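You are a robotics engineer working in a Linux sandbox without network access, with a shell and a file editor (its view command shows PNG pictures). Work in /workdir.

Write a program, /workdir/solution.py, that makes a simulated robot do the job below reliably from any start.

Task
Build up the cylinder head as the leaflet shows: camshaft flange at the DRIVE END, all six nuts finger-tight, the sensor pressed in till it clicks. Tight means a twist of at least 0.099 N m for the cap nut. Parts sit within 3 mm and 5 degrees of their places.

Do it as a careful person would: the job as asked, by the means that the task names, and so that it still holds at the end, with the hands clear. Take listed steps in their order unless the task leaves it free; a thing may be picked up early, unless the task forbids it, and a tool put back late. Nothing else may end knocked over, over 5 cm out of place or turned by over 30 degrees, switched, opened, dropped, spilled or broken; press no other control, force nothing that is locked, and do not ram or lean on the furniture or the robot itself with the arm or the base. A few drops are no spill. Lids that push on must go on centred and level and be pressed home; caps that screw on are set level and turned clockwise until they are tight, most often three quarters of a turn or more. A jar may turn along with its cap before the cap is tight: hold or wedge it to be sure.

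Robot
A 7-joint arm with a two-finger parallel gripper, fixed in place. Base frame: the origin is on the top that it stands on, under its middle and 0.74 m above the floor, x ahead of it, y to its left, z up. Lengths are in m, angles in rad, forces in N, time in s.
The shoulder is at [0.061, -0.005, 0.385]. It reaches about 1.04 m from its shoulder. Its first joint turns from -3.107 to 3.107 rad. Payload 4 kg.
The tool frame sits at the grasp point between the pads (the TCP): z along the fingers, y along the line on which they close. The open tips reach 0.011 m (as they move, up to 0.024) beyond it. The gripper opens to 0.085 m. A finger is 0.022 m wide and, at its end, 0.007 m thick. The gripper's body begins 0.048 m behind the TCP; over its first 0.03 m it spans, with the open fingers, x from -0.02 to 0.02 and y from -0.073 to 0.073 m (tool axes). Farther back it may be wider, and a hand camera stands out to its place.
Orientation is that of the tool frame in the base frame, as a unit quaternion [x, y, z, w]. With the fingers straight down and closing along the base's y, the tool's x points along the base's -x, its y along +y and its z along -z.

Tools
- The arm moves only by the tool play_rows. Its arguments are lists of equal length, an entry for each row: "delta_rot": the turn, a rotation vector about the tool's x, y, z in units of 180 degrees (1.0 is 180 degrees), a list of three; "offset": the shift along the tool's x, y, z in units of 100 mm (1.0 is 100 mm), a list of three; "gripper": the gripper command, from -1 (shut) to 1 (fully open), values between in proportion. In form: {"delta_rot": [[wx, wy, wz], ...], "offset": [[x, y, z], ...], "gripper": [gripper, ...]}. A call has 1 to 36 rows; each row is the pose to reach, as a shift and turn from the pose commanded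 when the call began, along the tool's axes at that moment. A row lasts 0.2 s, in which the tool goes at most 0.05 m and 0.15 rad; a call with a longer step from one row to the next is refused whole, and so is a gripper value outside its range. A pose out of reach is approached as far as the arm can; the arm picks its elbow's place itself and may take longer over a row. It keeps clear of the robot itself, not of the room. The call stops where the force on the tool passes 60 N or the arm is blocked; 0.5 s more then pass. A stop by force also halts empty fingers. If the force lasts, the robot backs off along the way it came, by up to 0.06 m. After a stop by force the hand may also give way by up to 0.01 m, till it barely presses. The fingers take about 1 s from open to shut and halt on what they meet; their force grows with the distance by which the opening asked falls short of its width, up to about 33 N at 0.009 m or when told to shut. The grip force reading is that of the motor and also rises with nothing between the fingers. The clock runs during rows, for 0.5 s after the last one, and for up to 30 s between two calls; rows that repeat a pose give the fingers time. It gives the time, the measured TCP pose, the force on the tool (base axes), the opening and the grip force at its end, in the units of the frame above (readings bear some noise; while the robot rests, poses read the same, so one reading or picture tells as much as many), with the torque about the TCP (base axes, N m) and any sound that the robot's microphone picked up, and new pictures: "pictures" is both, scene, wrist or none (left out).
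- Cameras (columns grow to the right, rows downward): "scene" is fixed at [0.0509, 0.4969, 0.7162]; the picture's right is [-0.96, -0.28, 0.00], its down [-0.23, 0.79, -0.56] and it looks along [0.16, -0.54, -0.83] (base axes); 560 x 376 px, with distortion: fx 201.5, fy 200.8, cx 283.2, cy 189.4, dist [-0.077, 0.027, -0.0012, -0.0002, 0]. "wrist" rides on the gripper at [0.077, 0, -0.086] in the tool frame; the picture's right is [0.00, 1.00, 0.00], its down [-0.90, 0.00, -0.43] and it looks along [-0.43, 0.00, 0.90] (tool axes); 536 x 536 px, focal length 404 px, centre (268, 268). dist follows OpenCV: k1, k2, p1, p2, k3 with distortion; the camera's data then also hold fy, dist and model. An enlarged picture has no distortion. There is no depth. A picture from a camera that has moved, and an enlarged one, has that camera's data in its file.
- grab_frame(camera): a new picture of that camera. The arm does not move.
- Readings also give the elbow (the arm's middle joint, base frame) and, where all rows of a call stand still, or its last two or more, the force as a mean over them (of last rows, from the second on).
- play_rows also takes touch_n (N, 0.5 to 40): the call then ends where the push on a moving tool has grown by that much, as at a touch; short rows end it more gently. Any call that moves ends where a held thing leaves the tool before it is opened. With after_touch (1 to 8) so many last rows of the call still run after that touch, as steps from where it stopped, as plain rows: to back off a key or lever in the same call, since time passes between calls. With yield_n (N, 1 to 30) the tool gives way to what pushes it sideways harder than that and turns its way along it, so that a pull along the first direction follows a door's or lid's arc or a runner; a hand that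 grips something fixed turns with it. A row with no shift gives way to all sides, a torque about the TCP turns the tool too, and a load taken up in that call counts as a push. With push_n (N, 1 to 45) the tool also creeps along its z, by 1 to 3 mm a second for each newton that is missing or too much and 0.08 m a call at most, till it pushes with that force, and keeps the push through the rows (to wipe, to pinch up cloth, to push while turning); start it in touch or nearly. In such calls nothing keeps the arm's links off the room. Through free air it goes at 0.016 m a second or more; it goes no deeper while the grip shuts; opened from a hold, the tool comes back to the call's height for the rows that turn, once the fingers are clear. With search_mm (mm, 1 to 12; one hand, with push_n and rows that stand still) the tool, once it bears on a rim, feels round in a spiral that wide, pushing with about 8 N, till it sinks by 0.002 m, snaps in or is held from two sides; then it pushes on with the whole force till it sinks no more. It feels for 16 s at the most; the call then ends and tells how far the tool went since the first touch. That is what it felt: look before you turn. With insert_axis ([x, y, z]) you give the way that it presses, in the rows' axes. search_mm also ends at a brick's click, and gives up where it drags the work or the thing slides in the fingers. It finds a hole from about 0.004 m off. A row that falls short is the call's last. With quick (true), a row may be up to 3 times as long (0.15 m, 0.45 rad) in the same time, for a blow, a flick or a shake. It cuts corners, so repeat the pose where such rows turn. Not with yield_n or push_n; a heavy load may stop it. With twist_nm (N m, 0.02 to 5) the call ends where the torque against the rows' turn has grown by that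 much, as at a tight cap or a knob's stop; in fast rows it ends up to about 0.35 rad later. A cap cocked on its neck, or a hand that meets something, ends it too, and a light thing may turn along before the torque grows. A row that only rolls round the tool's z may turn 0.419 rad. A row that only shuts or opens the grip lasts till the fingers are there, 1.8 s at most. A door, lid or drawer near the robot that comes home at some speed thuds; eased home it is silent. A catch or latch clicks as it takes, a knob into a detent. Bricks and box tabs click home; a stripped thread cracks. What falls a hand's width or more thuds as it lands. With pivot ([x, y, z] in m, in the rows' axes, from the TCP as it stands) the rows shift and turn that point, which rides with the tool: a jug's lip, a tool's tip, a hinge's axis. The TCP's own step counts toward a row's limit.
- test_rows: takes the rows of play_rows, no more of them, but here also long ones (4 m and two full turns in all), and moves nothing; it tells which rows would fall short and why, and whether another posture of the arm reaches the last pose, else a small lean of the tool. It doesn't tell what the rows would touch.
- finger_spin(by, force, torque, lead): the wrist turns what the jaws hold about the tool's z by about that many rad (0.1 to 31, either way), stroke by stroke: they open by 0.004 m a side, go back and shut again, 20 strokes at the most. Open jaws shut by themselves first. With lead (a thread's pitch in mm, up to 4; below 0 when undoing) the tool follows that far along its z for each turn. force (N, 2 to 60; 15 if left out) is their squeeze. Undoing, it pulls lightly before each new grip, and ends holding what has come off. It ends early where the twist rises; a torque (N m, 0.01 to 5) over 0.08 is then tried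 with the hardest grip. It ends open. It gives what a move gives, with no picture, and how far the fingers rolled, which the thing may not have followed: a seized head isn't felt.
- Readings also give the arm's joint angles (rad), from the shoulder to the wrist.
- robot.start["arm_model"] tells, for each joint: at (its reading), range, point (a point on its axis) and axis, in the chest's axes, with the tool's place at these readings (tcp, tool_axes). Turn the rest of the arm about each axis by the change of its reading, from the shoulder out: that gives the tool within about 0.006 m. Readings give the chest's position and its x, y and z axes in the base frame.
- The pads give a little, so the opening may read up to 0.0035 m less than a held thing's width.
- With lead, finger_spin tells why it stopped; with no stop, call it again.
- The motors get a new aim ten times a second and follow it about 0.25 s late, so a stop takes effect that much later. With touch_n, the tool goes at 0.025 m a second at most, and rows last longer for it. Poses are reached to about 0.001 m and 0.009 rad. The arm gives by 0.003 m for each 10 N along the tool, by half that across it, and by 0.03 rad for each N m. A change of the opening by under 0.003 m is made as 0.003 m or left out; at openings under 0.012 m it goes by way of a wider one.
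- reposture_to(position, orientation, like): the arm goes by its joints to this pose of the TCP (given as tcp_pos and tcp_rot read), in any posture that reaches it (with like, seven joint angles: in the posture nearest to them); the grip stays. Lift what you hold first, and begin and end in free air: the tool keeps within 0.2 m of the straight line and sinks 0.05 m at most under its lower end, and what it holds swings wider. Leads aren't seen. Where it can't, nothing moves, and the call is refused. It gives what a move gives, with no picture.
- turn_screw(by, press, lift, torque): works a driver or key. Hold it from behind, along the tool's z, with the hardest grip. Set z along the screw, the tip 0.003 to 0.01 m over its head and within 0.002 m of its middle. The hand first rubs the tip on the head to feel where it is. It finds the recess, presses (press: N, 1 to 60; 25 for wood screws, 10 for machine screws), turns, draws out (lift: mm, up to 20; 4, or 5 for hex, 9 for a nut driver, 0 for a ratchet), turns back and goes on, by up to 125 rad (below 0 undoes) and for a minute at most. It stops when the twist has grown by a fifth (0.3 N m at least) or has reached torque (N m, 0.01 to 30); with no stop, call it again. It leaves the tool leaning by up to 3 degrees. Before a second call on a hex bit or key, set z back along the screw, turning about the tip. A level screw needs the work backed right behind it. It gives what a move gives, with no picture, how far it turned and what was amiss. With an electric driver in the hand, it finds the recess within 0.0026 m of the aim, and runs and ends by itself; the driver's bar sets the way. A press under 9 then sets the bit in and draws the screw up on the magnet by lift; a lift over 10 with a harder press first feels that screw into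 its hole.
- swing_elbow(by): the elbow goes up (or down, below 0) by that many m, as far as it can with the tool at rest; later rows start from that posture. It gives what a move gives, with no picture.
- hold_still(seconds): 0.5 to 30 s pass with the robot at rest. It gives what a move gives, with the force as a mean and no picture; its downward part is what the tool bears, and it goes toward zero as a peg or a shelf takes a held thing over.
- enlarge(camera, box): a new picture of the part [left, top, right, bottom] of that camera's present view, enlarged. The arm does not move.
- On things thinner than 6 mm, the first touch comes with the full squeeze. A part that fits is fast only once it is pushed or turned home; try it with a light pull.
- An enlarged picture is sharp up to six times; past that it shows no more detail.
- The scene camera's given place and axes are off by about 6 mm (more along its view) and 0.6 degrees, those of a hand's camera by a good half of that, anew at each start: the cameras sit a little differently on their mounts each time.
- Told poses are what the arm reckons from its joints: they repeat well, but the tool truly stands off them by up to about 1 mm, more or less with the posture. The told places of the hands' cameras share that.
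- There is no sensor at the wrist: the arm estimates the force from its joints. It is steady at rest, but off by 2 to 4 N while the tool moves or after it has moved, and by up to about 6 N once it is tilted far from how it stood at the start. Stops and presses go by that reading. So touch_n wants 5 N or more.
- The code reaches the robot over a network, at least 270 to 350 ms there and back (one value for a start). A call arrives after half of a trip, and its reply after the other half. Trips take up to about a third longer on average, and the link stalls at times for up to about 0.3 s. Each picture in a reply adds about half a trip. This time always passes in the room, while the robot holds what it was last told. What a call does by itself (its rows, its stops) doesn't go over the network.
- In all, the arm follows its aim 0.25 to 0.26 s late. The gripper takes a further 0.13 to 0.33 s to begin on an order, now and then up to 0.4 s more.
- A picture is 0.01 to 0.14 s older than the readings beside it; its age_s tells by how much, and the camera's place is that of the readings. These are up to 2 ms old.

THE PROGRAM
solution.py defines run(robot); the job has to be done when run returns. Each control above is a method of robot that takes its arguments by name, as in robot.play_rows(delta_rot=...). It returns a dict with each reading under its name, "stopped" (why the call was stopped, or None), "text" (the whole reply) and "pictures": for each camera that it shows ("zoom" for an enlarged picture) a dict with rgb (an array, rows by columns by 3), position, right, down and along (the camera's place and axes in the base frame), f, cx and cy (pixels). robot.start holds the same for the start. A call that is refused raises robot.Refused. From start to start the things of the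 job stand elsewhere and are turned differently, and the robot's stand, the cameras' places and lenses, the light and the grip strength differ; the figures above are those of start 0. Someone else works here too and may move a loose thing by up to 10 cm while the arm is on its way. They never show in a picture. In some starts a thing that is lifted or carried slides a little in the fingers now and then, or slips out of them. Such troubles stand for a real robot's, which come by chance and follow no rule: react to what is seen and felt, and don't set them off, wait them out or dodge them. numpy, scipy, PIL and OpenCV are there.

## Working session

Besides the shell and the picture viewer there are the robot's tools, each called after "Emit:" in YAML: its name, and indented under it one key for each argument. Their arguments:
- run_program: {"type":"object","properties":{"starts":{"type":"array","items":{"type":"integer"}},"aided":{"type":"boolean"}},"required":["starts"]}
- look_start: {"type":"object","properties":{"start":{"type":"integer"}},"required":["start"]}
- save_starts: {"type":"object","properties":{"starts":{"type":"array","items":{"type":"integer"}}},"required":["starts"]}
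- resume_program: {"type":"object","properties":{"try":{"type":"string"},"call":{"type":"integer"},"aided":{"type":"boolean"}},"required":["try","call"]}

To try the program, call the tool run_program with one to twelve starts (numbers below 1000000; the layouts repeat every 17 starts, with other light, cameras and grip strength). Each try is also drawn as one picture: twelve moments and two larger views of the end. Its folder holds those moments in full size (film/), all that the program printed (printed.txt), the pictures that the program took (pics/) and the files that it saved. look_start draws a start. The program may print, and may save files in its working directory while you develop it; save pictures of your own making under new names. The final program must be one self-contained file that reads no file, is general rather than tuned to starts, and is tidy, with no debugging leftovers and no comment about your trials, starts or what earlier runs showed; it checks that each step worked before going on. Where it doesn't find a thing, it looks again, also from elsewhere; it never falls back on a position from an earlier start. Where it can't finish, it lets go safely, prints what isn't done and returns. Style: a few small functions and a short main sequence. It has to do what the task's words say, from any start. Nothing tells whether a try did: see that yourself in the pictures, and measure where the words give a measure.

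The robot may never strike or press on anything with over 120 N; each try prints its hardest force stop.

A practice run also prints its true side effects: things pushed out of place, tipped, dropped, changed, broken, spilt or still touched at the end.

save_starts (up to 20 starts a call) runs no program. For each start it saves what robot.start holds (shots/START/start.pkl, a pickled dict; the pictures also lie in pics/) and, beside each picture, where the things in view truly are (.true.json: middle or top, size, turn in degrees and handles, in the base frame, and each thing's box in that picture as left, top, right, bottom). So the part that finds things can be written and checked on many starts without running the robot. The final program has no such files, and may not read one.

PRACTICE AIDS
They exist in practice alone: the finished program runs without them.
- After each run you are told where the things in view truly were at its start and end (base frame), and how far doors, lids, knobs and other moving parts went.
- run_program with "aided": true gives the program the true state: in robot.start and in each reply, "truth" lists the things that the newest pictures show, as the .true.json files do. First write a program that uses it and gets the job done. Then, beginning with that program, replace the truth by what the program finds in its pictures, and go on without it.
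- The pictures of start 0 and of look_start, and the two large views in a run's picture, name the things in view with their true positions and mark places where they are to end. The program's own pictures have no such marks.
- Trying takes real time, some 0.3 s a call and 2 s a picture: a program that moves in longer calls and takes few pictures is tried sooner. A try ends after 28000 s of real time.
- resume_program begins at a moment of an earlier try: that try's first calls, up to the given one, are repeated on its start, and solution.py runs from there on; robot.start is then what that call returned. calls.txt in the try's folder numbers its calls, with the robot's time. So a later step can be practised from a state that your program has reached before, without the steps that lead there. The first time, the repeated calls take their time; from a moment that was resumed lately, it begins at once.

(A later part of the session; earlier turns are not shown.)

```bash
cd /workdir; cat dev/src/20_arm.py dev/src/30_bench.py
```

```text
# ---------------------------------------------------------------- the arm

class Arm:
    """Absolute moves and pictures on top of the robot's controls."""

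    def __init__(self, robot):
        self.robot, self.reply = robot, robot.start
        self.shoulder = np.array(robot.start["chest position"]) + [*robot.start["arm_model"]["point"][0][:2], 0]
        self.aim, self.opening, self.mount = self.pose, 0.085, np.zeros(6)
        self.clicked = False

    @property
    def pose(self):
        return Pose(self.reply["tcp_pos"], Rotation.from_quat(self.reply["tcp_rot"]).as_matrix())

    @property
    def width(self):
        return self.reply["width"]

    def call(self, control, **arguments):
        try:
            return getattr(self.robot, control)(**arguments)
        except self.robot.Refused as refusal:
            raise Mishap(f"{control} was refused: {refusal}") from refusal

    def look(self):
        return View(self.call("grab_frame", camera="wrist")["pictures"]["wrist"], self.pose, self.width, self.mount)

    def wrist(self, pose):
        """The way from the shoulder to the wrist."""
        return pose.pos - HAND_LENGTH * pose.rot[:, 2] - self.shoulder

    def strain(self, pose):
        """How near a pose takes the arm, elbow up, to its limits; infinite beyond them."""
        reach = self.wrist(pose)
        span = np.linalg.norm(reach)
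        if not 0.25 < span < 0.725 or np.hypot(*reach[:2]) < 0.15:
            return np.inf
        bend = np.arccos((span ** 2 - UPPER_ARM ** 2 - FOREARM ** 2) / (2 * UPPER_ARM * FOREARM))
        pitch = np.arccos(reach[2] / span) - np.arctan2(FOREARM * np.sin(bend), UPPER_ARM + FOREARM * np.cos(bend))
        hand = turn(-Y * (pitch + bend)) @ turn(-Z * heading(reach)) @ pose.rot
        swivel = np.arctan(hand[1, 2] / (hand[0, 2] + 1e-9)) if hand[2, 2] < 0.97 else 0.0
        last_joint = wrap(swivel - heading([hand[1, 1] + hand[0, 0], hand[1, 0] - hand[0, 1]]) + np.pi)
        roll = max(abs(self.polar(pose)[5]), abs(last_joint))
        eye = np.linalg.norm(self.shoulder + reach - self.robot.start["pictures"]["scene"]["position"])
        margins = np.array([(span - 0.25) / 0.06, (0.725 - span) / 0.03, (1.95 - np.arccos(np.clip(hand[2, 2], -1, 1))) / 0.2,
                            (2.9 - roll) / 0.4, (1.6 - heading(reach)) / 0.2, (eye - 0.1) / 0.06])
        sideways = (8 if hand[0, 2] > 0.25 else 50) * hand[1, 2] ** 2
        return np.inf if margins.min() < 0 else 3 * (np.clip(1 - margins, 0, 1) ** 2).sum() + 0.2 * roll + sideways

    def polar(self, pose):
        """A pose as bearing, radius and height of the TCP, tilt (two numbers) and roll; roll 0 has the camera outward."""
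        out = pose.pos - self.shoulder
        rot = turn(-Z * heading(out)) @ pose.rot
        hinge = np.cross(-Z, rot[:, 2])
        tilt = hinge * np.arccos(np.clip(-rot[2, 2], -1, 1)) / max(np.linalg.norm(hinge), 1e-9)
        return np.r_[heading(out), np.hypot(*out[:2]), pose.pos[2], tilt[:2], heading((turn(-tilt) @ rot)[:, 0])]

    def from_polar(self, c):
        rot = turn(Z * c[0]) @ turn([c[3], c[4], 0]) @ pointing_down(c[5])
        return Pose(self.shoulder + c[1] * level(c[0]), rot).at_height(c[2])

    def arc(self, end, via=(), step=0.047):
        """Poses from here to `end`, round the robot or over evenly spaced points, and never through the wrist's stop."""
        a, b = self.polar(self.aim), self.polar(end)
        a[5] -= 2 * np.pi * round((a[5] - self.reply["joint angles"][6]) / (2 * np.pi))
        places = np.array([a, *[self.polar(Pose(point, end.rot)) for point in via], b]).T[:2]
        for count in itertools.count(int(abs(b[5] - a[5]) / 0.15) + 1):
            track = np.linspace(a, b, count + 1).T
            track[:2] = [np.interp(np.linspace(0, len(via) + 1, count + 1), range(len(via) + 2), c) for c in places]
            poses = [self.from_polar(c) for c in track.T]
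            if all(row_length(p, q, step) < 1 for p, q in zip(poses, poses[1:])):
                return [self.aim] + [self.within_reach(pose) for pose in poses[1:-1]] + [end]

    def within_reach(self, pose):
        reach = self.wrist(pose) * [1, 1, 0]
        return pose.shifted(unit(reach) * np.clip(np.linalg.norm(reach), 0.28, 0.7) - reach)

    def play(self, rows, **options):
        """Pass through these poses; gives the reason for a stop, or None."""
        for i in range(0, len(rows), 36):
            steps, last = [self.aim.inverse() @ row for row in rows[i:i + 36]], rows[i:i + 36][-1]
            self.reply = self.call(
                "play_rows", delta_rot=[(turn_vector(s.rot) / np.pi).tolist() for s in steps],
                offset=[(s.pos * 10).tolist() for s in steps],
                gripper=[float(np.clip(self.opening / 0.0425 - 1, -1, 1))] * len(steps), **options)
            self.clicked |= "snap" in self.reply["text"] or "click" in self.reply["text"]
            stop = self.reply["stopped"] or ("out of reach" if "short by" in self.reply["text"] else None)
            if stop and "on the row's line" in self.reply["text"] and "touch_n" in options:
                way = unit(last.pos - self.aim.pos)
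                self.aim = last.shifted(way * (way @ (self.pose.pos - last.pos)))
            elif stop or "push_n" in options or row_length(last, self.pose) > 0.1:
                self.aim = self.pose
            else:
                self.aim = last.nudged(0.3 * difference(last, self.pose))
            if stop:
                return stop
        return None

    def move(self, *poses, step=0.047):
        """Go through free air, along straight lines from pose to pose."""
        stop = self.play(through([self.aim, *poses], step))
        if stop:
            raise Mishap(stop)

    def feel(self, pose, force=6):
        """Go straight towards a pose till something is touched; tells whether it was."""
        return bool(self.play(straight(self.aim, pose, 0.01), touch_n=force))

    def push(self, force, rows=2, **options):
        """Press straight down."""
        self.play([self.aim] * rows, push_n=force, insert_axis=(-self.aim.rot[2]).tolist(), **options)

    def grip(self, opening):
        self.opening = opening
        self.play([self.aim])

    def raise_elbow(self):
        """Bring the elbow back over the arm if it has drifted aside, towards the room's walls."""
        for _ in range(3):
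            if abs(unit(np.cross(Z, self.wrist(self.pose))) @ (self.reply["elbow"] - self.shoulder)) > 0.09:
                self.reply = self.call("swing_elbow", by=0.2)
                self.aim = self.pose

    @property
    def wrist_flipped(self):
        return abs(self.reply["joint angles"][4]) > 1.9 and self.reply["joint angles"][5] < 0

    def tool_at(self, joints):
        pose = Pose(self.shoulder)
        for angle, axis, length in zip(joints, (Z, Y, -Z, Y, -Z, Y, -Z), (0, UPPER_ARM, 0, FOREARM, 0, HAND_LENGTH, 0)):
            pose = pose @ Pose(rot=turn(axis * angle)) @ Pose(Z * length)
        return pose @ spun(np.pi)

    def unwind(self):
        """Rise clear of everything and go by the joints, in stages, to a plain posture."""
        self.play(straight(self.aim, self.aim.at_height(0.36)))
        plain = np.array([np.clip(self.polar(self.aim)[0], -1, 0.7), 0.15, 0, 1.6, 0, 1.3, 0])
        for stage in RANDOM.uniform(0.6, 1.5, 12):
            way = plain - self.reply["joint angles"]
            if np.abs(way).max() < 0.3:
                return
            joints = self.reply["joint angles"] + way * min(1, stage / np.abs(way).max())
            pose = self.tool_at(joints)
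            with suppress(Mishap):
                self.reply = self.call("reposture_to", position=pose.pos.tolist(), like=joints.tolist(),
                                       orientation=Rotation.from_matrix(pose.rot).as_quat().tolist())
            self.aim = self.pose


def difference(a, b):
    """The nudge that takes pose a to pose b."""
    return np.r_[b.pos - a.pos, turn_vector(b.rot @ a.rot.T)]


def row_length(a, b, step=0.047):
    """The way from one pose to another, in longest rows."""
    return max(np.linalg.norm(b.pos - a.pos) / step, np.linalg.norm(turn_vector(a.rot.T @ b.rot)) / 0.142)


def straight(start, end, step=0.04):
    """Rows along the straight line between two poses."""
    count = max(1, int(np.ceil(row_length(start, end, step))))
    return [start.nudged(difference(start, end) * i / count) for i in range(1, count + 1)]


def through(poses, step=0.047):
    return [row for a, b in zip(poses, poses[1:]) for row in straight(a, b, step)]


def camera_on(target, distance, yaw, lean):
    """The tool pose that has `target` in the middle of the hand camera's picture."""
    rot = pointing_down(yaw, lean)
    return Pose(target - distance * rot @ turn(-Y * CAMERA_PITCH) @ Z - rot @ CAMERA_AT, rot)


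# ---------------------------------------------------------------- the bench and its survey

PARTS = {CAMSHAFT: 1, CAP: 3, TAPPET: 8, NUT: 6, SENSOR: 1}
SURVEY_SPOTS = ((-0.3, 0.17), (-0.5, 0.05), (-0.33, -0.13), (-0.1, -0.17), (0.13, -0.17), (0.4, -0.1), (0.42, 0.13), (0.1, 0.16))


class Bench:
    """What is known about the things on the bench."""

    def __init__(self):
        self.head, self.fixtures, self.loose, self.fitted, self.spots = Pose(), [], [], [], []
        self.mishaps, self.failed_grasps, self.empty_places = 0, [], []

    def whim(self):
        """A random cost that makes plans vary the more, the oftener they have failed."""
        return RANDOM.random() * (0.5 + 1.5 * self.mishaps)

    def grudge(self, tool):
        """A cost for each failed grasp that was like this one."""
        return 12 * sum(np.linalg.norm(other.pos - tool.pos) < 0.012 and abs(other.rot[:, 1] @ tool.rot[:, 1]) > 0.85
                        for other in self.failed_grasps)

    def distrust(self, thing):
        """How often a close look has shown nothing where this thing seems to be."""
        return sum(np.linalg.norm(place - thing.pose.pos) < 0.025 for place in self.empty_places)

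    def convincing(self, thing):
        return thing.score > 1.1 * thing.kind.least_score and not self.distrust(thing)

    def obstacles(self, *but):
        things = [thing for thing in self.fixtures + self.loose + self.fitted if thing not in but]
        return np.concatenate([solids(things), ROBOT_PLATE])

    def upright_obstacles(self, *but):
        """The obstacles for a hand that comes from above, which can't get under the fitted camshaft's flange."""
        overhang = UNDER_FLANGE[:sum(thing.kind is CAMSHAFT for thing in self.fitted)]
        return np.concatenate([self.obstacles(*but), self.head.carry(overhang)])

    def screens(self, kind, *but):
        """What can hide a part of this kind and surely doesn't share its place; of the camshaft, that is its core."""
        vague = {CAMSHAFT: [REST], CAP: [REST, NUT], TAPPET: [NUT], SENSOR: [NUT], NUT: []}[kind]
        cores = solids([thing for thing in self.all_of(CAMSHAFT) if thing not in but]) * [[1], [0.6], [0.6], [1]]
        return np.concatenate([self.obstacles(*but, *self.all_of(CAMSHAFT, *vague)), cores])

    def all_of(self, *kinds):
        return [thing for thing in self.fixtures + self.loose + self.fitted if thing.kind in kinds]

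    def area(self, middle, half_x, half_y, z=0.0015):
        return np.vstack([[*middle[:2], z], (self.head.rot * [half_x, half_y, 0.001]).T])

    def compass(self):
        return [level(heading(self.head.rot[:, 0]) + i * np.pi / 4) for i in range(8)]

    def whole(self):
        return self.area(self.head([0, 0.035, 0]), 0.6, 0.27)

    def missing(self, kind):
        return PARTS[kind] - len(self.all_of(kind))


def route(arm, bench, end):
    """Points on a way to `end` that keeps over the bare bench, where a dropped part is easily taken again."""
    start, end = bench.head.inverse()([arm.aim.pos, end]) * [1, 1, 0]
    ways = [[start, end]] + [[start, *corner, [end[0], y, 0], end] for y in (-0.19, -0.15, -0.115, 0.12, 0.16)
                             for corner in ([], [[0.27 * np.sign(start[0]), y, 0]],
                                            [[0.27 * np.sign(start[0]), y, 0] for y in (start[1], y)])]
    ways = [np.vstack([np.linspace(a, b, int(np.linalg.norm(b - a) / 0.02) + 1, endpoint=False)
                       for a, b in zip(way, way[1:])]) for way in map(np.array, ways)]

    def cost(points):
        over_head = (np.abs(points[:, :2]) < [0.23, 0.085]).all(axis=1)
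        at_robot = np.linalg.norm((bench.head(points) - arm.shoulder)[:, :2], axis=1) < 0.27
        room = clearances([bench.head @ Pose(point) for point in points], SMALL_PART, bench.obstacles()).min(axis=(1, 2))
        return (1 + 5 * over_head + 6 * at_robot + 2 * (points[:, 1] < -0.17) + 150 * (0.02 - room.clip(0))).sum()

    return bench.head(min(ways, key=cost))[1:]


def low_path(arm, bench, goal, load, step):
    """Rows over to the goal, no higher than the things on the way ask."""
    moving, obstacles = hand_boxes(arm.width), np.concatenate([bench.obstacles(), LOW_CLUTTER])
    if load is None:
        path = arm.arc(goal)
    else:
        path, moving = arm.arc(goal, route(arm, bench, goal.pos), step), np.concatenate([moving, load])
        path[1:-1] = [pose.at_height(0) for pose in path[1:-1]]
    levels, needed = np.arange(0.4, 0.04, -0.01), []
    for pose in path:
        free = clearances([pose.at_height(z) for z in levels], moving, obstacles).min(axis=(1, 2)) > 0.014
        needed.append(max(pose.pos[2], levels[max(np.argmin(np.r_[free, False]) - 1, 0)]))
    return through([arm.aim, *[pose.at_height(max(needed[max(i - 1, 0):i + 2])) for i, pose in enumerate(path)], goal], step)


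def travel(arm, bench, goal, load=None, step=0.047):
    """Go to the goal, a second time from a plain posture if need be; `load` is the bulk of what the hand holds."""
    for first in (True, False):
        stop = arm.play(low_path(arm, bench, goal, load, step))
        if not stop:
            arm.raise_elbow()
        if first and (stop == "out of reach" or not stop and arm.wrist_flipped):
            arm.unwind()
        elif stop:
            raise Mishap(stop)
        else:
            return


def view_spot(arm, bench, spot, distance, count=1):
    """Pictures with `spot` in their middle: from as nearly straight above as shows it, then from other sides."""
    bearing, roll_now = heading(spot - arm.shoulder), arm.polar(arm.aim)[5]
    rolls, leans = np.array(list(itertools.product(np.arange(-2.8, 2.81, 0.4), (CAMERA_PITCH, 0.22, 0, -0.2)))).T
    poses = [camera_on(spot, distance, bearing + roll, lean) for roll, lean in zip(rolls, leans)]
    eyes, patch = np.array([pose(CAMERA_AT) for pose in poses]), spot + np.pad(0.012 * polygon(6), ((0, 0), (0, 1))) + 0.005 * Z
    costs = pose_costs(arm, poses, hand_boxes(0.085), bench.obstacles()) + 4 * (CAMERA_PITCH - leans) + 0.5 * np.abs(rolls - roll_now)
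    costs += [12 * hidden(eye, patch, solids(bench.fixtures + bench.fitted)).mean() for eye in eyes]
    arm.opening, views = 0.085, []
    while len(views) < count and np.isfinite(costs.min()):
        best = costs.argmin()
        travel(arm, bench, poses[best])
        views.append(arm.look())
        costs += 8 * (1 - np.linalg.norm(eyes - eyes[best], axis=1) / (0.6 * distance)).clip(0)
    return views


def find_head(arm, bench):
    """Look round till the head shows; then fix its pose and the camera's mount from all sides."""
    side, views = np.sign(arm.reply["joint angles"][6]), []

    def look_down(bearing, radius, height, roll):
        arm.move(*arm.arc(arm.from_polar([bearing, radius, height, 0, 0, side * roll])))
        arm.raise_elbow()
        views.append(arm.look())
        return match_bolt_holes(views)

    arm.raise_elbow()
    fan = itertools.product((0.42, 0.3, 0.55), (0.3, -0.3, 0.8, -0.8, 1.2, -1.3))
    head = next(filter(None, (look_down(bearing, radius, 0.36, 0.6) for radius, bearing in fan)), None)
    if head is None:
        raise Failed("the cylinder head is nowhere to be seen")
    bearing, radius = arm.polar(head)[:2]
    for roll in (2.2, 0.75, -0.75, -2.2):
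        head = look_down(bearing, radius, 0.3, roll)
    head, arm.mount = calibrate(views, head)
    bench.head = sensor_end_forward(views, head)
    return views


def survey(arm, bench):
    """Find the head, what stands round it, and the parts."""
    views = find_head(arm, bench)
    for x, y in SURVEY_SPOTS:
        views += view_spot(arm, bench, bench.head([x, y, 0]), 0.42)
    bench.head, arm.mount = calibrate(views, bench.head)
    bench.fixtures = [Thing(HEAD, bench.head)]
    bench.fixtures += guesses(LEAFLET, 0, views, bench.area(bench.head([0, 0.285, 0]), 0.6, 0.165), bench.obstacles(), 1)
    bench.fixtures += find(STAND, views, bench.whole(), bench.obstacles())
    rest = find(REST, views, bench.whole(), bench.obstacles())
    for kind in PARTS:
        bench.loose += recognise(bench, kind, views, bench.whole(), PARTS[kind], [int(kind in (CAMSHAFT, SENSOR))])
    bench.fixtures += rest
    bench.loose.sort(key=lambda thing: -clearances([thing.pose], thing.kind.solid, bench.obstacles(thing), 0.05).min())
    bench.spots = flat_spots(bench, views)
    if bench.missing(CAMSHAFT):
        search(arm, bench, CAMSHAFT)


def flat_spots(bench, views):
    """Places on the bench round which no edge shows, such as that of a mat."""
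    field, corner = mosaic(views, bench.area(bench.head([0, -0.04, 0]), 0.52, 0.13, 0), 0, bench.obstacles(), edge_field)
    edges = cv2.dilate(np.linalg.norm(cv2.blur(field, (7, 7)), axis=2), np.ones((41, 41)))[::15, ::15, None]
    return corner(np.argwhere(edges < np.quantile(edges, 0.4))[:, [1, 0, 2]] * 15 * MAP_PIXEL)


def recognise(bench, kind, views, area, count, ways):
    """Up to `count` parts of a kind that are not yet accounted for and show in these pictures."""
    for stand in bench.all_of(STAND) if kind is SENSOR else []:
        sensor = best_fit(Thing(SENSOR, stand.pose.raised(0.016)), views, bench.obstacles(), 0)
        if sensor.score > 0.4:
            return [sensor]
    return find(kind, views, area, bench.screens(kind), count, ways)


def strays(bench, kind, views, area):
    """Missing parts in any pose on `area` or on the head's deck; failing that, propped up on something.

    What shows in one picture alone scores low."""
    ways, found = [0, 1] if kind is TAPPET else kind.heights, []
    tops = [area] if kind is CAMSHAFT else [area, bench.area(bench.head.pos, 0.205, 0.06, DECK_Z)]
    for height in (0, 0.007, 0.016):
        for top in Pose(height * Z).carry(np.array(tops)):
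            found += recognise(bench, kind, views, top, bench.missing(kind) + 2, ways)
        for thing in found:
            if sum(len(visible_edges(view, thing.pose.carry(kind.edges), bench.screens(kind))) > 20 for view in views) < 2:
                thing.score = min(thing.score, 1.05 * kind.least_score)
        if any(map(bench.convincing, found)):
            break
    return found


def search_near(arm, bench, last):
    """What shows of a missing part round the place where it was last known."""
    near, size, distance = last.pose.pos * [1, 1, 0], *((0.35, 0.42) if last.kind is CAMSHAFT else (0.18, 0.34))
    along, away = bench.head.rot[:, 0], np.sign(bench.head.inverse()(near)[1]) * bench.head.rot[:, 1]
    views = [view for spot in near + [0.08 * along, -0.08 * along, 0.06 * away] for view in view_spot(arm, bench, spot, distance)]
    found = strays(bench, last.kind, views, bench.area(near, size, size))
    if last.pose.pos[2] > DECK_Z - 0.01:
        found.append(locate(last, views, bench.obstacles(), 0.004))
    return [thing for thing in found if thing.plausible]


def search(arm, bench, kind, last=None):
    """Look for a missing part where it was last known and, if nothing new shows there, over the whole bench."""
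    found = search_near(arm, bench, last) if last else []
    if not any(map(bench.convincing, found)):
        spots = bench.head([[*spot, 0] for spot in RANDOM.normal(SURVEY_SPOTS, 0.03)])
        found += strays(bench, kind, [view for spot in spots for view in view_spot(arm, bench, spot, 0.42)], bench.whole())
    for thing in sorted(found, key=lambda thing: 0.1 * bench.distrust(thing) - thing.score):
        if bench.missing(kind) and not overlaps(thing, solids(bench.all_of(kind))):
            bench.loose.insert(0 if bench.convincing(thing) else len(bench.loose), thing)
```

```bash
cd /workdir; cat dev/src/40_plan.py dev/src/50_handle.py
```

```text
# ---------------------------------------------------------------- planning a pick and place

@dataclass
class Move:
    """A way to take a thing and put it somewhere."""
    cost: float
    hold: Pose          # the tool's pose in the thing's frame
    width: float
    opening: float = 0.085
    exact: bool = True  # whether the thing will sit squarely between the pads
    goal: Pose = None   # the thing's pose at the end
    final: bool = False  # whether that is its seat


def pose_costs(arm, poses, moving, obstacles, least_gap=-0.001, ample=0.008):
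    """How awkward and cramped each tool pose is; infinite where it can't be."""
    costs = np.array([max(arm.strain(pose), arm.strain(pose.raised(HOVER))) if pose(CAMERA_NOSE)[2] > 0.008 else np.inf
                      for pose in poses])
    obstacles = np.concatenate([obstacles, ROBOT_COLUMNS, BENCH_TOP])
    for chunk in np.array_split(np.flatnonzero(np.isfinite(costs)), len(poses) // 100 + 1):
        if len(chunk):
            gaps = clearances([poses[i] for i in chunk], moving, obstacles, ample).min(axis=1)
            costs[chunk] += np.where(gaps < least_gap, np.inf, (2.7 * (1 - gaps / ample)) ** 2).sum(axis=1)
    return costs


def loose_grips(thing):
    """Grips from all round, for just moving a thing that lies too cramped for a proper one."""
    corners = thing.kind.edges[:, 0]
    axes = [thing.pose.rot.T @ level(yaw) for yaw in np.arange(24) * np.pi / 12]
    return ([(axis, 0.002 * np.ceil(np.ptp(corners @ axis) / 0.002), np.zeros(3), 20) for axis in axes]
            + [(*grip[:3], grip[3] + 12) for grip in thing.kind.grips])


def holds(thing, grips):
    """All ways to lay the fingers on a thing with these grips, as it lies."""
    kind, pose, upward = thing.kind, thing.pose, thing.upward
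    leans = np.radians([0, 8, -8, 15, -15, 22, -22, 30, -30, 45, -45, 60, -60])
    asides = (0, 0.005, -0.005) if grips is kind.grips else (0, 0.005, -0.005, 0.009, -0.009)
    for axis, width, point, cost in grips:
        across = pose.rot @ axis
        if abs(across[2]) > 0.55 or width > 0.078:
            continue
        down = unit(across * (across @ upward) - upward)
        upright = np.c_[np.cross(across, down), across, down]
        for lean, aside in [(0, 0)] if kind is CAMSHAFT else itertools.product(leans, asides):
            rot = upright @ turn(Y * lean)
            corner = [-0.011 * np.clip(lean / (np.pi / 4), -1, 1), 0, tip_reach(width)]
            tool = Pose(pose(point) + upright @ [aside, 0, -kind.tips[thing.quarters]] - rot @ corner, rot)
            if abs(aside) < 0.007 or (abs(lean) < 0.6 and aside * lean <= 0):
                yield Move(cost + 8 * (abs(lean) + abs(across[2])) + 1000 * abs(aside), pose.inverse() @ tool, width,
                           exact=grips is kind.grips)


def picks(arm, bench, thing, grips):
    """The holds that can be reached, cheapest first, with a few for each lean."""
    found, obstacles, options = [], bench.upright_obstacles(thing), list(holds(thing, grips))
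    for width in {move.width for move in options}:
        moves = [move for move in options if move.width == width]
        tools = [thing.pose @ move.hold for move in moves]
        for spare, penalty in ((0.016, 0), (0.008, 4)):
            opening = min(width + spare, 0.085)
            hand = np.concatenate([hand_boxes(opening), hand_boxes(width)[0:4:2]])
            costs = pose_costs(arm, tools, hand, obstacles) + [bench.grudge(tool) for tool in tools]
            found += [replace(move, cost=move.cost + cost + penalty + bench.whim(), opening=opening)
                      for move, cost in zip(moves, costs) if np.isfinite(cost)]
    seen = Counter()
    for move in sorted(found, key=lambda move: move.cost):
        key = (move.width, *np.round((thing.pose @ move.hold).rot[2], 1))
        seen[key] += 1
        if seen[key] <= 2:
            yield move


def best_move(arm, bench, thing, options, goals, lift):
    """The cheapest pair of a hold and a goal; the hand must have room with the thing `lift` above the goal."""
    best, obstacles = Move(np.inf, Pose(), 0), bench.obstacles(thing)
    for move in options:
        usable = [goal for goal in goals if goal.rot[2] @ move.hold.rot[:, 2] < -0.45 and abs(goal.rot[2] @ move.hold.rot[:, 1]) < 0.55]
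        if move.cost < best.cost and usable:
            tools = [goal.raised(lift) @ move.hold for goal in usable]
            costs = move.cost + pose_costs(arm, tools, hand_boxes(move.width + 0.008), obstacles)
            costs += [6 * angle_between(tool.rot[:, 2], -Z) + bench.whim() for tool in tools]
            if costs.min() < best.cost:
                best = replace(move, cost=costs.min(), goal=usable[costs.argmin()])
    return best


def free_spots(arm, bench, thing):
    """Places between the parts where there is room to put a thing down and take it again."""
    probe = boxes(((-20, 20), (-20, 20), (10, 30)))
    room = clearances([Pose(spot) for spot in bench.spots], probe, bench.obstacles(thing), 0.08).min(axis=(1, 2))
    bearings, radii = np.array([arm.polar(Pose(spot, pointing_down(0)))[:2] for spot in bench.spots]).T
    costs = (-4 * room + (np.abs(radii - 0.5) - 0.08).clip(0) + 0.5 * (np.abs(bearings) - 0.8).clip(0)
             + 0.4 * np.linalg.norm(bench.spots - thing.pose.pos, axis=1) + [0.06 * bench.whim() for _ in room])
    return bench.spots[np.argsort(costs)[:2]]


def onward(arm, bench, thing, seat, spots):
    """The best move of a thing into its seat or, if it is tipped, a quarter turn nearer upright; None if it is too awkward."""
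    kind, options = thing.kind, list(picks(arm, bench, thing, thing.kind.grips))
    if thing.quarters == min(kind.heights):
        seats = [seat @ spun(2 * np.pi * i / kind.turns) for i in range(kind.turns)]
        move = replace(best_move(arm, bench, thing, options, seats, kind.slack / 2), final=True)
        return move if move.goal and move.cost < options[0].cost + 60 else None
    goals = [Pose(spot) @ spun(yaw) @ kind.resting(int(thing.quarters == 2)) @ spun(half)
             for spot in spots for yaw in np.arange(12) * np.pi / 6 for half in (0, np.pi)]
    move = best_move(arm, bench, thing, options, goals, 0.008)
    return move if move.cost < 45 else None


def plan(arm, bench, thing, seat):
    """How to move a thing next: onward if that can be, else to a spot from which it can go on."""
    spots = free_spots(arm, bench, thing)
    move = onward(arm, bench, thing, seat, spots)
    if move:
        return move
    options = list(picks(arm, bench, thing, thing.kind.grips))
    if thing.kind is not CAMSHAFT and not (options and options[0].cost < 20):
        options += picks(arm, bench, thing, loose_grips(thing))
    shifts = shift_moves(arm, bench, thing, options, spots)
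    for move in shifts[:8]:
        with supposed(thing, move.goal):
            if onward(arm, bench, thing, seat, spots):
                return move
    return shifts[0] if shifts else shove_move(arm, bench, thing)


@contextmanager
def supposed(thing, pose):
    real, thing.pose = thing.pose, pose
    yield
    thing.pose = real


def shift_moves(arm, bench, thing, options, spots):
    """Ways to put a thing on one of the spots with the same side up, cheapest first."""
    resting = Pose(Z * thing.kind.heights[thing.quarters], shortest_turn(thing.upward, Z) @ thing.pose.rot)
    moves = [best_move(arm, bench, thing, options, [Pose(spot) @ spun(yaw) @ resting for spot in spots], 0.008)
             for yaw in np.arange(12) * np.pi / 6]
    return sorted([move for move in moves if move.goal], key=lambda move: move.cost)


def shove_goals(arm, bench, thing):
    """For each way along the bench, the nearest place to which a thing can slide and where it can be taken."""
    obstacles = bench.obstacles(thing)
    least = min(clearances([thing.pose], thing.kind.solid, obstacles).min(), 0) - 0.001
    for way in bench.compass():
        for goal in [thing.pose.shifted(way * distance) for distance in (0.03, 0.06, 0.09, 0.12, 0.15)]:
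            if clearances([goal], thing.kind.solid, obstacles).min() < least:
                break
            with supposed(thing, goal):
                pick = next(picks(arm, bench, thing, thing.kind.grips + loose_grips(thing)), None)
            if pick and pick.cost < 45:
                yield goal
                break


def best_shove(arm, bench, thing, goal):
    """How to set the shut fingertips behind a thing to push it to `goal`, by a random search that narrows down."""
    corners, way = thing.pose(thing.kind.edges[:, 0]), goal.pos - thing.pose.pos
    behind = unit(way) * ((corners - thing.pose.pos) @ unit(way)).min()
    rear = Pose(thing.pose.pos + behind, turn(Z * heading(way))).at_height(corners[:, 2].min())
    low = np.array([-0.03, -0.012, 0.003, -0.8, -0.8, -4])
    high = np.array([-0.008, 0.012, 0.65 * np.ptp(corners[:, 2]), 0.8, 0.8, 4])
    stages = ((0, bench.upright_obstacles()), (0.5, bench.obstacles(thing)), (1, bench.upright_obstacles(thing)))

    def tool(x):
        """A sample x is the tips' place behind the thing, the tool's tilt (two numbers) and its yaw."""
        rot = turn([x[3], x[4], 0]) @ pointing_down(x[5])
        return rear @ Pose(x[:3] + Z * (np.abs(rot[2, :2]) @ [0.011, 0.0075]) - tip_reach(0) * rot[:, 2], rot)

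    def costs(samples, least_gap):
        tools = [tool(x) for x in samples]
        return np.abs(samples[:, 1:5]) @ [3000, 1500, 6, 6] + sum(
            pose_costs(arm, [pose.shifted(share * way) for pose in tools], hand_boxes(0), obstacles, least_gap, 0.002)
            for share, obstacles in stages)

    samples = RANDOM.uniform(low, high, (1500, 6))
    for _ in range(40):
        best = samples[np.argsort(costs(samples, -1))[:30]]
        a, b, c = best[RANDOM.integers(30, size=(3, 150))]
        samples = np.vstack([best, (a + 0.7 * (b - c)).clip(low, high)])
    final = costs(samples, -0.002)
    hold = thing.pose.inverse() @ tool(samples[final.argmin()])
    return Move(final.min() + 100 * np.linalg.norm(way), hold, 0, 0, goal=goal)


def shove_move(arm, bench, thing):
    """The best way to push a thing that the fingers can't get round to a place where they can."""
    moves = [best_shove(arm, bench, thing, goal) for goal in shove_goals(arm, bench, thing)]
    if not any(np.isfinite(move.cost) for move in moves):
        raise Lost(f"there is no room to take the {thing.kind.name}", thing)
    return min(moves, key=lambda move: move.cost)


# ---------------------------------------------------------------- handling parts

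def look_at(bench, thing, views):
    """The thing's pose in these pictures, near where it is thought to be."""
    kind, obstacles = thing.kind, bench.screens(thing.kind, thing)
    seen = [locate(thing, views, obstacles, 0.007 if kind is CAMSHAFT else 0.004)]
    if kind is TAPPET and not thing.fallen:
        seen.append(locate(thing.flipped(), views, obstacles, 0.004))
    if kind is not CAMSHAFT:
        floor = thing.pose.pos[2] - kind.heights[thing.quarters]
        seen += find(kind, views, bench.area(thing.pose.pos, 0.05, 0.05, floor), obstacles, 1, [thing.quarters])
    best = max(seen, key=lambda other: other.score - 4 * np.linalg.norm(other.pose.pos - thing.pose.pos))
    if not best.plausible or overlaps(best, solids([other for other in bench.fitted if other.kind is kind])):
        bench.empty_places.append(thing.pose.pos)
        raise Lost(f"the {kind.name} is not where it was", thing)
    return max(best.twins(), key=lambda twin: np.trace(twin.rot @ thing.pose.rot.T))


def see_both_ends(arm, bench, camshaft):
    views = [view for end in (-0.17, 0.17) for view in view_spot(arm, bench, camshaft.pose(end * Z), 0.32)]
    return right_way_round(camshaft, views, bench.obstacles(camshaft))


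def see_face(arm, bench, tappet, views):
    """Settle which way up a standing tappet is, from other sides if need be; tells whether the hand has moved."""
    disc = disc_shows(tappet, views, bench.obstacles(tappet))
    glare = disc is None and len(views) == 1
    if glare:
        views += view_spot(arm, bench, tappet.pose.pos, 0.25, 3)
        disc = disc_shows(tappet, views, bench.obstacles(tappet))
    if disc == (tappet.quarters == 2):
        tappet.pose = tappet.flipped().pose
    return glare


def approach(arm, bench, thing, seat):
    """Bring the open hand over a thing, looking and planning anew till the plan fits what is seen."""
    views = view_spot(arm, bench, thing.pose.pos, 0.28, 3) if thing.fallen or thing.quarters == ON_END else []
    if views:
        thing.pose = look_at(bench, thing, views)
    if thing.kind is CAMSHAFT:
        seen = see_both_ends(arm, bench, thing)
        if seen.score < 1.3 * CAMSHAFT.least_score:
            raise Lost("the camshaft is not where it was", thing)
        thing.pose = seen.pose
    for _ in range(5):
        move = plan(arm, bench, thing, seat)
        arm.opening = move.opening
        planned = thing.pose @ move.hold
        travel(arm, bench, planned.raised(HOVER))
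        if move.width == 0:
            return move
        latest = views + [arm.look()]
        thing.pose = look_at(bench, thing, latest)
        if thing.kind is TAPPET and not thing.fallen and see_face(arm, bench, thing, latest):
            views = latest[1:]
            continue
        tool = thing.pose @ move.hold
        room = pose_costs(arm, [planned, tool], hand_boxes(move.opening), bench.upright_obstacles(thing))
        if row_length(planned, tool, 0.006) < 1 and room[1] < room[0] + 10:
            return move
    raise Mishap(f"the {thing.kind.name} shows differently at each look")


def way_out(bench, thing, move):
    """The level shift that takes a thing on the bench out from under the camshaft; mostly none."""
    roof = solids([other for other in bench.all_of(CAMSHAFT) if other is not thing and thing.pose.pos[2] < 0.05])

    def headroom(shift):
        column = [thing.pose.shifted(shift + Z * height) for height in np.arange(10) * 0.015]
        return clearances(column, thing.kind.solid, roof).min(initial=0.003)

    def room(shift):
        moving = np.concatenate([thing.kind.solid, move.hold.carry(hand_boxes(move.width))])
        return clearances([thing.pose.shifted(shift + 0.008 * Z)], moving, bench.obstacles(thing)).min(initial=0.003)

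    if headroom(0) == 0.003:
        return np.zeros(3)
    return max((way * 0.006 * i for way in bench.compass() for i in range(7)),
               key=lambda shift: 10 * (headroom(shift) + room(shift)) - np.linalg.norm(shift))


def grasp(arm, bench, thing, move):
    """Close the fingers on a thing; on the camshaft they slide off its middle journal into the gap beside it."""
    along = thing.pose.rot[:, 2] * (thing.kind is CAMSHAFT)
    tool = (thing.pose @ move.hold).shifted(0.005 * along * (thing.pose.pos[2] < DECK_Z))
    astride = tool.shifted(-0.015 * tool.rot[2, 1] * tool.rot[:, 1])
    arm.move(astride.raised(HOVER - 0.015))
    bench.failed_grasps.append(tool)
    if (arm.feel(astride.raised(0.015), 8) or arm.feel(tool, 8)) and arm.pose.pos[2] > tool.pos[2] + 0.002:
        raise Lost(f"the fingers met something above the {thing.kind.name}", thing)
    arm.grip(0)
    for slide in (0.007, 0.003, 0.003, 0.003):
        if thing.kind is CAMSHAFT and 0.023 < arm.width < 0.028:
            arm.grip(0.029)
            arm.move(arm.aim.shifted(-slide * along))
            arm.grip(0)
    closed_well = -(0.0036 if move.exact else 0.3 * move.width) < arm.width - move.width < 0.002
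    move.width = min(move.width, arm.width + 0.001)
    if not closed_well or arm.feel(arm.aim.shifted(way_out(bench, thing, move) + 0.008 * Z), 25):
        let_go(arm, thing.kind, move.opening)
        raise Lost(f"the {thing.kind.name} did not come up with the fingers", thing)
    bench.failed_grasps.pop()


def shove(arm, thing, move):
    """Push a thing along the bench with the shut fingertips."""
    arm.feel(thing.pose @ move.hold, 8)
    end = (move.goal @ move.hold).shifted(0.012 * unit(move.goal.pos - thing.pose.pos))
    arm.feel(end.at_height(arm.aim.pos[2]), 12)
    thing.pose = move.goal.shifted((arm.aim.pos - end.pos) * [1, 1, 0])
    arm.move(arm.aim.raised(HOVER))


def carry(arm, bench, kind, move, goal):
    """Take the held thing to `goal`."""
    travel(arm, bench, goal @ move.hold, move.hold.inverse().carry(kind.solid), 0.025 if kind is CAMSHAFT else 0.047)
    if not holding(arm, move):
        raise Mishap(f"the {kind.name} has left the fingers")


def holding(arm, move):
    return arm.width > move.width - 0.005 and "left the tool" not in arm.reply["text"]


def correct_hold(arm, bench, kind, move, view):
    """See how the held thing really sits between the pads, for it may have slid."""
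    tool = arm.pose
    for shifts, slides, pitches in (([0], (0, 3, 6), [0]), ((-6, -3, 0, 3, 6), (-3, 0, 3, 6), (-0.2, 0, 0.2))):
        starts = [np.r_[x / 1000 * X - slide / 1000 * tool.rot[2], pitch * Y]
                  for x, slide, pitch in itertools.product(shifts, slides, pitches)]
        seen = likeliest(fit(Thing(kind, tool @ move.hold.inverse()), [view], bench.obstacles(), HELD_DOUBT, tool.rot, start)
                         for start in starts)
        if seen.score > kind.held_score:
            break
    if seen.score < 0.6 * kind.held_score:
        raise Mishap(f"the {kind.name} sits badly in the fingers")
    move.hold = seen.pose.inverse() @ tool


def let_go(arm, kind, opening):
    """Open the fingers, on the camshaft till they are clear of its lobes, and rise."""
    arm.grip(0.06 if kind is CAMSHAFT else min(opening, 0.085))
    arm.move(arm.aim.raised(HOVER))


def set_aside(arm, bench, kind, move):
    """Put the held thing down on the bench."""
    carry(arm, bench, kind, move, move.goal.raised(0.025))
    arm.feel((move.goal @ move.hold).raised(-0.004))
    bench.loose.insert(0, Thing(kind, arm.pose @ move.hold.inverse()))


def head_shift(bench, view):
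    """How the head's pose, as this picture has it, differs from that of the survey."""
    return fit(Thing(HEAD, bench.head), [view], bench.obstacles(), HEAD_DOUBT).pose @ bench.head.inverse()


def insert(arm, bench, kind, move):
    """Lower the held thing into its seat, feeling for the way in if need be."""
    carry(arm, bench, kind, move, move.goal.raised(kind.entry + 0.02))
    for attempt in range(3):
        view = arm.look()
        correct_hold(arm, bench, kind, move, view)
        tool = head_shift(bench, view) @ move.goal @ move.hold
        arm.move(tool.raised(kind.entry + 0.008))
        arm.feel(tool.raised(-0.003))
        if arm.pose.pos[2] > tool.pos[2] + kind.slack:
            arm.push(10, search_mm=4)
        if arm.pose.pos[2] < tool.pos[2] + kind.slack:
            return
        arm.move(arm.aim.at_height(tool.pos[2] + kind.entry + 0.02))
    raise Mishap(f"the {kind.name} does not go in")


def inspect(arm, bench, kind, seat, most=0.0018):
    """The seat as seen and the part's height above it. A part that sits askew or higher than `most` is loose again."""
    view, obstacles = arm.look(), bench.obstacles()
    seat = head_shift(bench, view) @ seat
    seen = likeliest(fit(Thing(kind, seat.raised(height) @ spun(yaw)), [view], obstacles, SEATED_DOUBT)
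                     for height in np.arange(0, most, 0.0025) for yaw in {0, kind.yaw_span / 3, -kind.yaw_span / 3})
    askew, height = best_fit(seen, [view], obstacles), seen.pose.pos[2] - seat.pos[2]
    if askew.plausible and seen.score > 0.75 * askew.score and height < most:
        return seat, height
    if not askew.plausible:
        raise Lost(f"the {kind.name} is not in its place", seen)
    bench.loose.insert(0, askew)
    raise Loose(f"the {kind.name} is not home")
```

```bash
cd /workdir; cat dev/src/55_finish.py dev/src/60_job.py; cat dev/build.sh dev/ed.py dev/none.py dev/skip.py; cat dev/m.sh dev/sum.sh
```

```text
# ---------------------------------------------------------------- camshaft, nuts and sensor

def check_flange(arm, bench, seat):
    """Make sure that the seated camshaft has its flange at the drive end; if not, it is loose again."""
    camshaft = see_both_ends(arm, bench, Thing(CAMSHAFT, seat))
    if camshaft.pose.rot[:, 2] @ seat.rot[:, 2] < 0:
        bench.loose.insert(0, camshaft)
        raise Loose("the camshaft lies end for end")


def turning_range(arm, bench, stud, hold):
    """How far the hand can turn clockwise about a stud from this hold."""
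    poses = [stud @ spun(-i * np.pi / 12) @ hold for i in range(25)]
    free = np.isfinite(pose_costs(arm, poses, hand_boxes(0.022), bench.obstacles()))
    return max(np.argmin(np.r_[free, False]) - 1, 0) * np.pi / 12


def stroke(arm, stud, angle, sink=0.0, **options):
    """Turn the hand clockwise about a stud, following its thread; tells whether something stopped it."""
    count = int(np.ceil(abs(angle) / (0.18 if arm.aim.rot[2, 2] < -0.9999 else 0.14)))
    rows = [(stud @ spun(-angle * share) @ stud.inverse() @ arm.aim).raised(-(angle * LEAD + sink) * share)
            for share in np.arange(1, count + 1) / count]
    return arm.play(rows, **options)


def catch_thread(arm, bench, seat):
    """Give a nut that has just been set on its stud a first turn."""
    stroke(arm, seat, np.clip(turning_range(arm, bench, seat, seat.inverse() @ arm.aim), 0.1, 2.0), 0.0005)


def spanner_hold(arm, bench, stud):
    """The hold on a nut that allows the longest strokes, upright if that can be, and their length."""
    options = []
    for lean, yaw in itertools.product((0, 0.15, -0.15, 0.25, -0.25, 0.35, -0.35), np.arange(12) * np.pi / 6):
        rot = stud.rot.T @ pointing_down(yaw, lean)
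        hold = Pose((0.011 * abs(lean) - 0.002) * Z - rot[:, 2] * tip_reach(0.013), rot)
        sweep = min((turning_range(arm, bench, stud, hold) - 0.1) // (np.pi / 3), 4) * np.pi / 3
        middle = arm.strain(stud @ spun(-sweep / 2) @ hold)
        options.append((sweep * (1 if lean else 3) - abs(lean) - 0.1 * middle, hold, sweep))
    return max(options, key=lambda option: option[0])[1:]


def run_nut_down(arm, bench, stud):
    """Screw a nut down stroke by stroke; tells whether it got so tight that it forced the pads apart."""
    hold, sweep = spanner_hold(arm, bench, stud)
    start, widths, tight = stud @ hold, [0.013], False
    arm.opening = 0.022
    travel(arm, bench, start.raised(0.03))
    for _ in range(int(60 / max(sweep, 1))):
        arm.move(start)
        arm.grip(0)
        widths.append(arm.width)
        if stroke(arm, stud, sweep, 0.0006, twist_nm=0.25):
            stroke(arm, stud, 0.12)
            tight = 0.0004 < arm.width - min(widths) < 0.0013
        arm.grip(0.022)
        if tight:
            break
        stroke(arm, stud, 0.3 - (heading(start.rot[:, 1]) - heading(arm.aim.rot[:, 1]) + 0.3) % (2 * np.pi) - 0.001)
    arm.move(arm.aim.raised(HOVER))
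    return tight


def screw_down(arm, bench, seat):
    stud, _ = inspect(arm, bench, NUT, seat, 0.0101)
    for _ in range(3):
        tight = run_nut_down(arm, bench, stud)
        stud, height = inspect(arm, bench, NUT, seat, 0.0101)
        if tight and height < 0.0015:
            return
    raise Failed("a nut does not get tight")


def press(arm, bench, spot, extra):
    """Press on a spot with the shut fingertips, with 45 N and then by `extra` metres more."""
    tools = [Pose(spot - rot[:, 2] * tip_reach(0), rot) for lean in (0, 0.15, -0.15, 0.3, -0.3)
             for rot in [pointing_down(yaw, lean) for yaw in np.arange(12) * np.pi / 6]]
    costs = pose_costs(arm, [tool.raised(0.012) for tool in tools], hand_boxes(0), bench.obstacles())
    tool = tools[np.argmin(costs + [30 * angle_between(tool.rot[:, 2], -Z) for tool in tools])]
    arm.grip(0)
    travel(arm, bench, tool.raised(0.025))
    arm.feel(tool.raised(-0.003))
    arm.push(45, 6)
    if extra:
        arm.play([arm.aim.raised(-extra)])
    arm.move(tool.raised(HOVER))
    arm.grip(0.06)


def press_home(arm, bench, seat):
    bore, _ = inspect(arm, bench, SENSOR, seat, 0.0076)
    for extra in (0, 0.002, 0.003):
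        press(arm, bench, bore([0, 0, 0.023]), extra)
        bore, height = inspect(arm, bench, SENSOR, seat, 0.0076)
        if arm.clicked and height < 0.0018:
            return
    raise Failed("the sensor does not click home")


# ---------------------------------------------------------------- the job

def next_part(arm, bench, kind):
    for _ in range(3):
        for thing in bench.loose:
            if thing.kind is kind:
                return thing
        search(arm, bench, kind)
    raise Failed(f"no {kind.name} is to be seen")


def move_part(arm, bench, kind, seat):
    """Take a part and leave it in its seat, or on the bench if it needs a new grip; tells whether it is in the seat."""
    thing = next_part(arm, bench, kind)
    move = approach(arm, bench, thing, seat.raised(0.008) if kind is NUT else seat)
    if move.width == 0:
        shove(arm, thing, move)
        return False
    grasp(arm, bench, thing, move)
    bench.loose.remove(thing)
    arm.clicked = False
    try:
        (insert if move.final else set_aside)(arm, bench, kind, move)
        if move.final and kind is NUT:
            catch_thread(arm, bench, seat)
    except Mishap as mishap:
        thing.pose = arm.pose @ move.hold.inverse()
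        if holding(arm, move):
            print(f"{mishap}; putting it down")
            put_away(arm, bench, thing, move)
            move.final = False
        elif np.linalg.norm((thing.pose.pos - seat.pos)[:2]) > 0.015 or not move.final:
            raise Lost(f"the {kind.name} slipped out of the fingers", thing)
    let_go(arm, kind, move.width + 0.01)
    return move.final


def put_away(arm, bench, thing, move):
    """Put a held thing back on the bench; failing that, set it down where it is."""
    for aside in shift_moves(arm, bench, thing, [move], free_spots(arm, bench, thing))[:2]:
        with suppress(Mishap):
            if holding(arm, move):
                return set_aside(arm, bench, thing.kind, aside)
    if holding(arm, move):
        arm.feel(arm.aim.at_height(0))
    thing.pose = arm.pose @ move.hold.inverse()
    let_go(arm, thing.kind, move.width + 0.01)
    raise Lost(f"the {thing.kind.name} was let go on the way", thing)


def finish(arm, bench, kind, seat):
    """Fasten a part that has been put into its seat, and see that it is home."""
    if kind is NUT:
        screw_down(arm, bench, seat)
    elif kind is SENSOR:
        press_home(arm, bench, seat)
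    else:
        inspect(arm, bench, kind, seat)
    if kind is CAMSHAFT:
        check_flange(arm, bench, seat)
    bench.fitted.append(Thing(kind, seat))


def fit_part(arm, bench, kind, seat):
    """Bring a part of this kind into the seat and fasten it, mending what goes wrong on the way."""
    lost, placed = None, False
    bench.mishaps, bench.failed_grasps = 0, []
    for _ in range(20):
        try:
            if lost:
                search(arm, bench, kind, lost)
                lost = None
            if placed:
                view_spot(arm, bench, seat.pos, 0.25)
            placed = placed or move_part(arm, bench, kind, seat)
            if placed:
                return finish(arm, bench, kind, seat)
        except Mishap as mishap:
            print(f"{mishap}; trying again")
            bench.mishaps += 1
            placed = placed and not isinstance(mishap, Loose)
            lost = mishap.thing if isinstance(mishap, Lost) else lost
            bench.loose = [thing for thing in bench.loose if thing is not lost]
            arm.play(straight(arm.aim, arm.aim.raised(HOVER)))
            arm.raise_elbow()
    raise Failed(f"the {kind.name} would not go into its place")


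def withdraw(arm):
    """Set down whatever the fingers still hold, and lift the hand clear."""
    if arm.opening == 0 and arm.width > 0.004:
        arm.feel(arm.aim.at_height(0))
        arm.grip(arm.width + 0.01)
    arm.play(straight(arm.aim, arm.aim.at_height(max(arm.aim.pos[2], 0.3))))


def steps():
    """The parts and their seats in the head's frame, in the leaflet's order."""
    yield from [(TAPPET, Pose([x, 0, DECK_Z - 0.003])) for x in BORES_X]
    yield CAMSHAFT, Pose([0, 0, SADDLE_Z], turn(Y * np.pi / 2))
    yield from [(CAP, Pose([x, 0, SADDLE_Z + 0.011])) for x in SADDLES_X]
    yield from [(NUT, Pose([x, y, NUT_TIGHT_Z])) for x in SADDLES_X for y in (-STUD_Y, STUD_Y)]
    yield SENSOR, Pose([*SENSOR_BORE, DECK_Z + 0.007])


def run(robot):
    arm, bench = Arm(robot), Bench()
    try:
        survey(arm, bench)
        for kind, seat in steps():
            fit_part(arm, bench, kind, bench.head @ seat)
        print("The cylinder head is built up.")
    except (Failed, Mishap) as reason:
        left = Counter(kind.name for kind, _ in list(steps())[len(bench.fitted):])
        print(f"Stopped: {reason}. Not fitted: {dict(left)}")
    with suppress(Mishap):
        withdraw(arm)


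#!/bin/bash
cd /workdir; cat dev/src/*.py > solution.py
if [ -n "$1" ]; then cat dev/debug.py "$@" dev/quiet.py >> solution.py; fi
python3 -m py_compile solution.py && wc -l solution.py
def sub(f,a,b,n=1):
    import glob
    p=glob.glob(f'/workdir/dev/src/{f}*')[0]; s=open(p).read(); assert s.count(a)>=1,(f,a); assert n==0 or s.count(a)==1,('many',f,a); open(p,'w').write(s.replace(a,b))
def fn(f,name,text):
    """replace a top-level function (or append it)"""
    import glob,re
    p=glob.glob(f'/workdir/dev/src/{f}*')[0]; s=open(p).read()
    m=re.search(r'^def '+name+r'\(.*?(?=^\S|\Z)',s,re.S|re.M)
    t=text.strip('\n')+'\n\n\n' if text.strip() else ''
    if m:
        m=re.search(r'^def '+name+r'\(.*?(?=^(?:def |class |@|# --|[A-Z_]+ =)|\Z)',s,re.S|re.M); s=s[:m.start()]+t+s[m.end():]
    else: s=s.rstrip('\n')+'\n\n\n'+t
    open(p,'w').write(s)
_steps=steps
def steps():
    S=list(_steps())
    return [S[i] for i in (4,8,9,10,11,12,15,18)]
#!/bin/bash
# dev/m.sh run : mishaps beyond plain recovered drops
for d in /workdir/runs/$(printf %03d $1)_start*; do f=$d/out.txt; echo "== ${d##*start} drops $(grep -c ^DROP $f) slips $(grep -c 'slipped out' $f) unwinds $(grep -c 'g<unwind' $f)"; grep -n -v "^ " $f | grep -v -E "slipped out|RECOVERED [a-z ]* [01]$|DROP|built up" | sed 's/; trying again//; s/the //g; s/bearing //g; s/gave up searching//' | awk -F: '{k=$2; if(k==p){c++}else{if(p!="")printf "%s%s | ", l, (c>1?" x"c:""); l=$0; c=1} p=k} END{if(l)print l}' | cut -c1-900; done
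#!/bin/bash
# dev/sum.sh run : mishaps per start
for d in /workdir/runs/$(printf %03d $((10#$1)))_start*; do echo "== ${d##*start} $(grep -o ' t[0-9]* H' $d/out.txt | tail -1) unwinds $(grep -c reposture $d/out.txt) maxelbow $(grep -o ' e-\?[0-9]* j' $d/out.txt | tr -d 'ej -' | sort -n | tail -1)"; grep -nv '^ ' $d/out.txt | cut -c1-${W:-130} | head -${N:-12}; done
```

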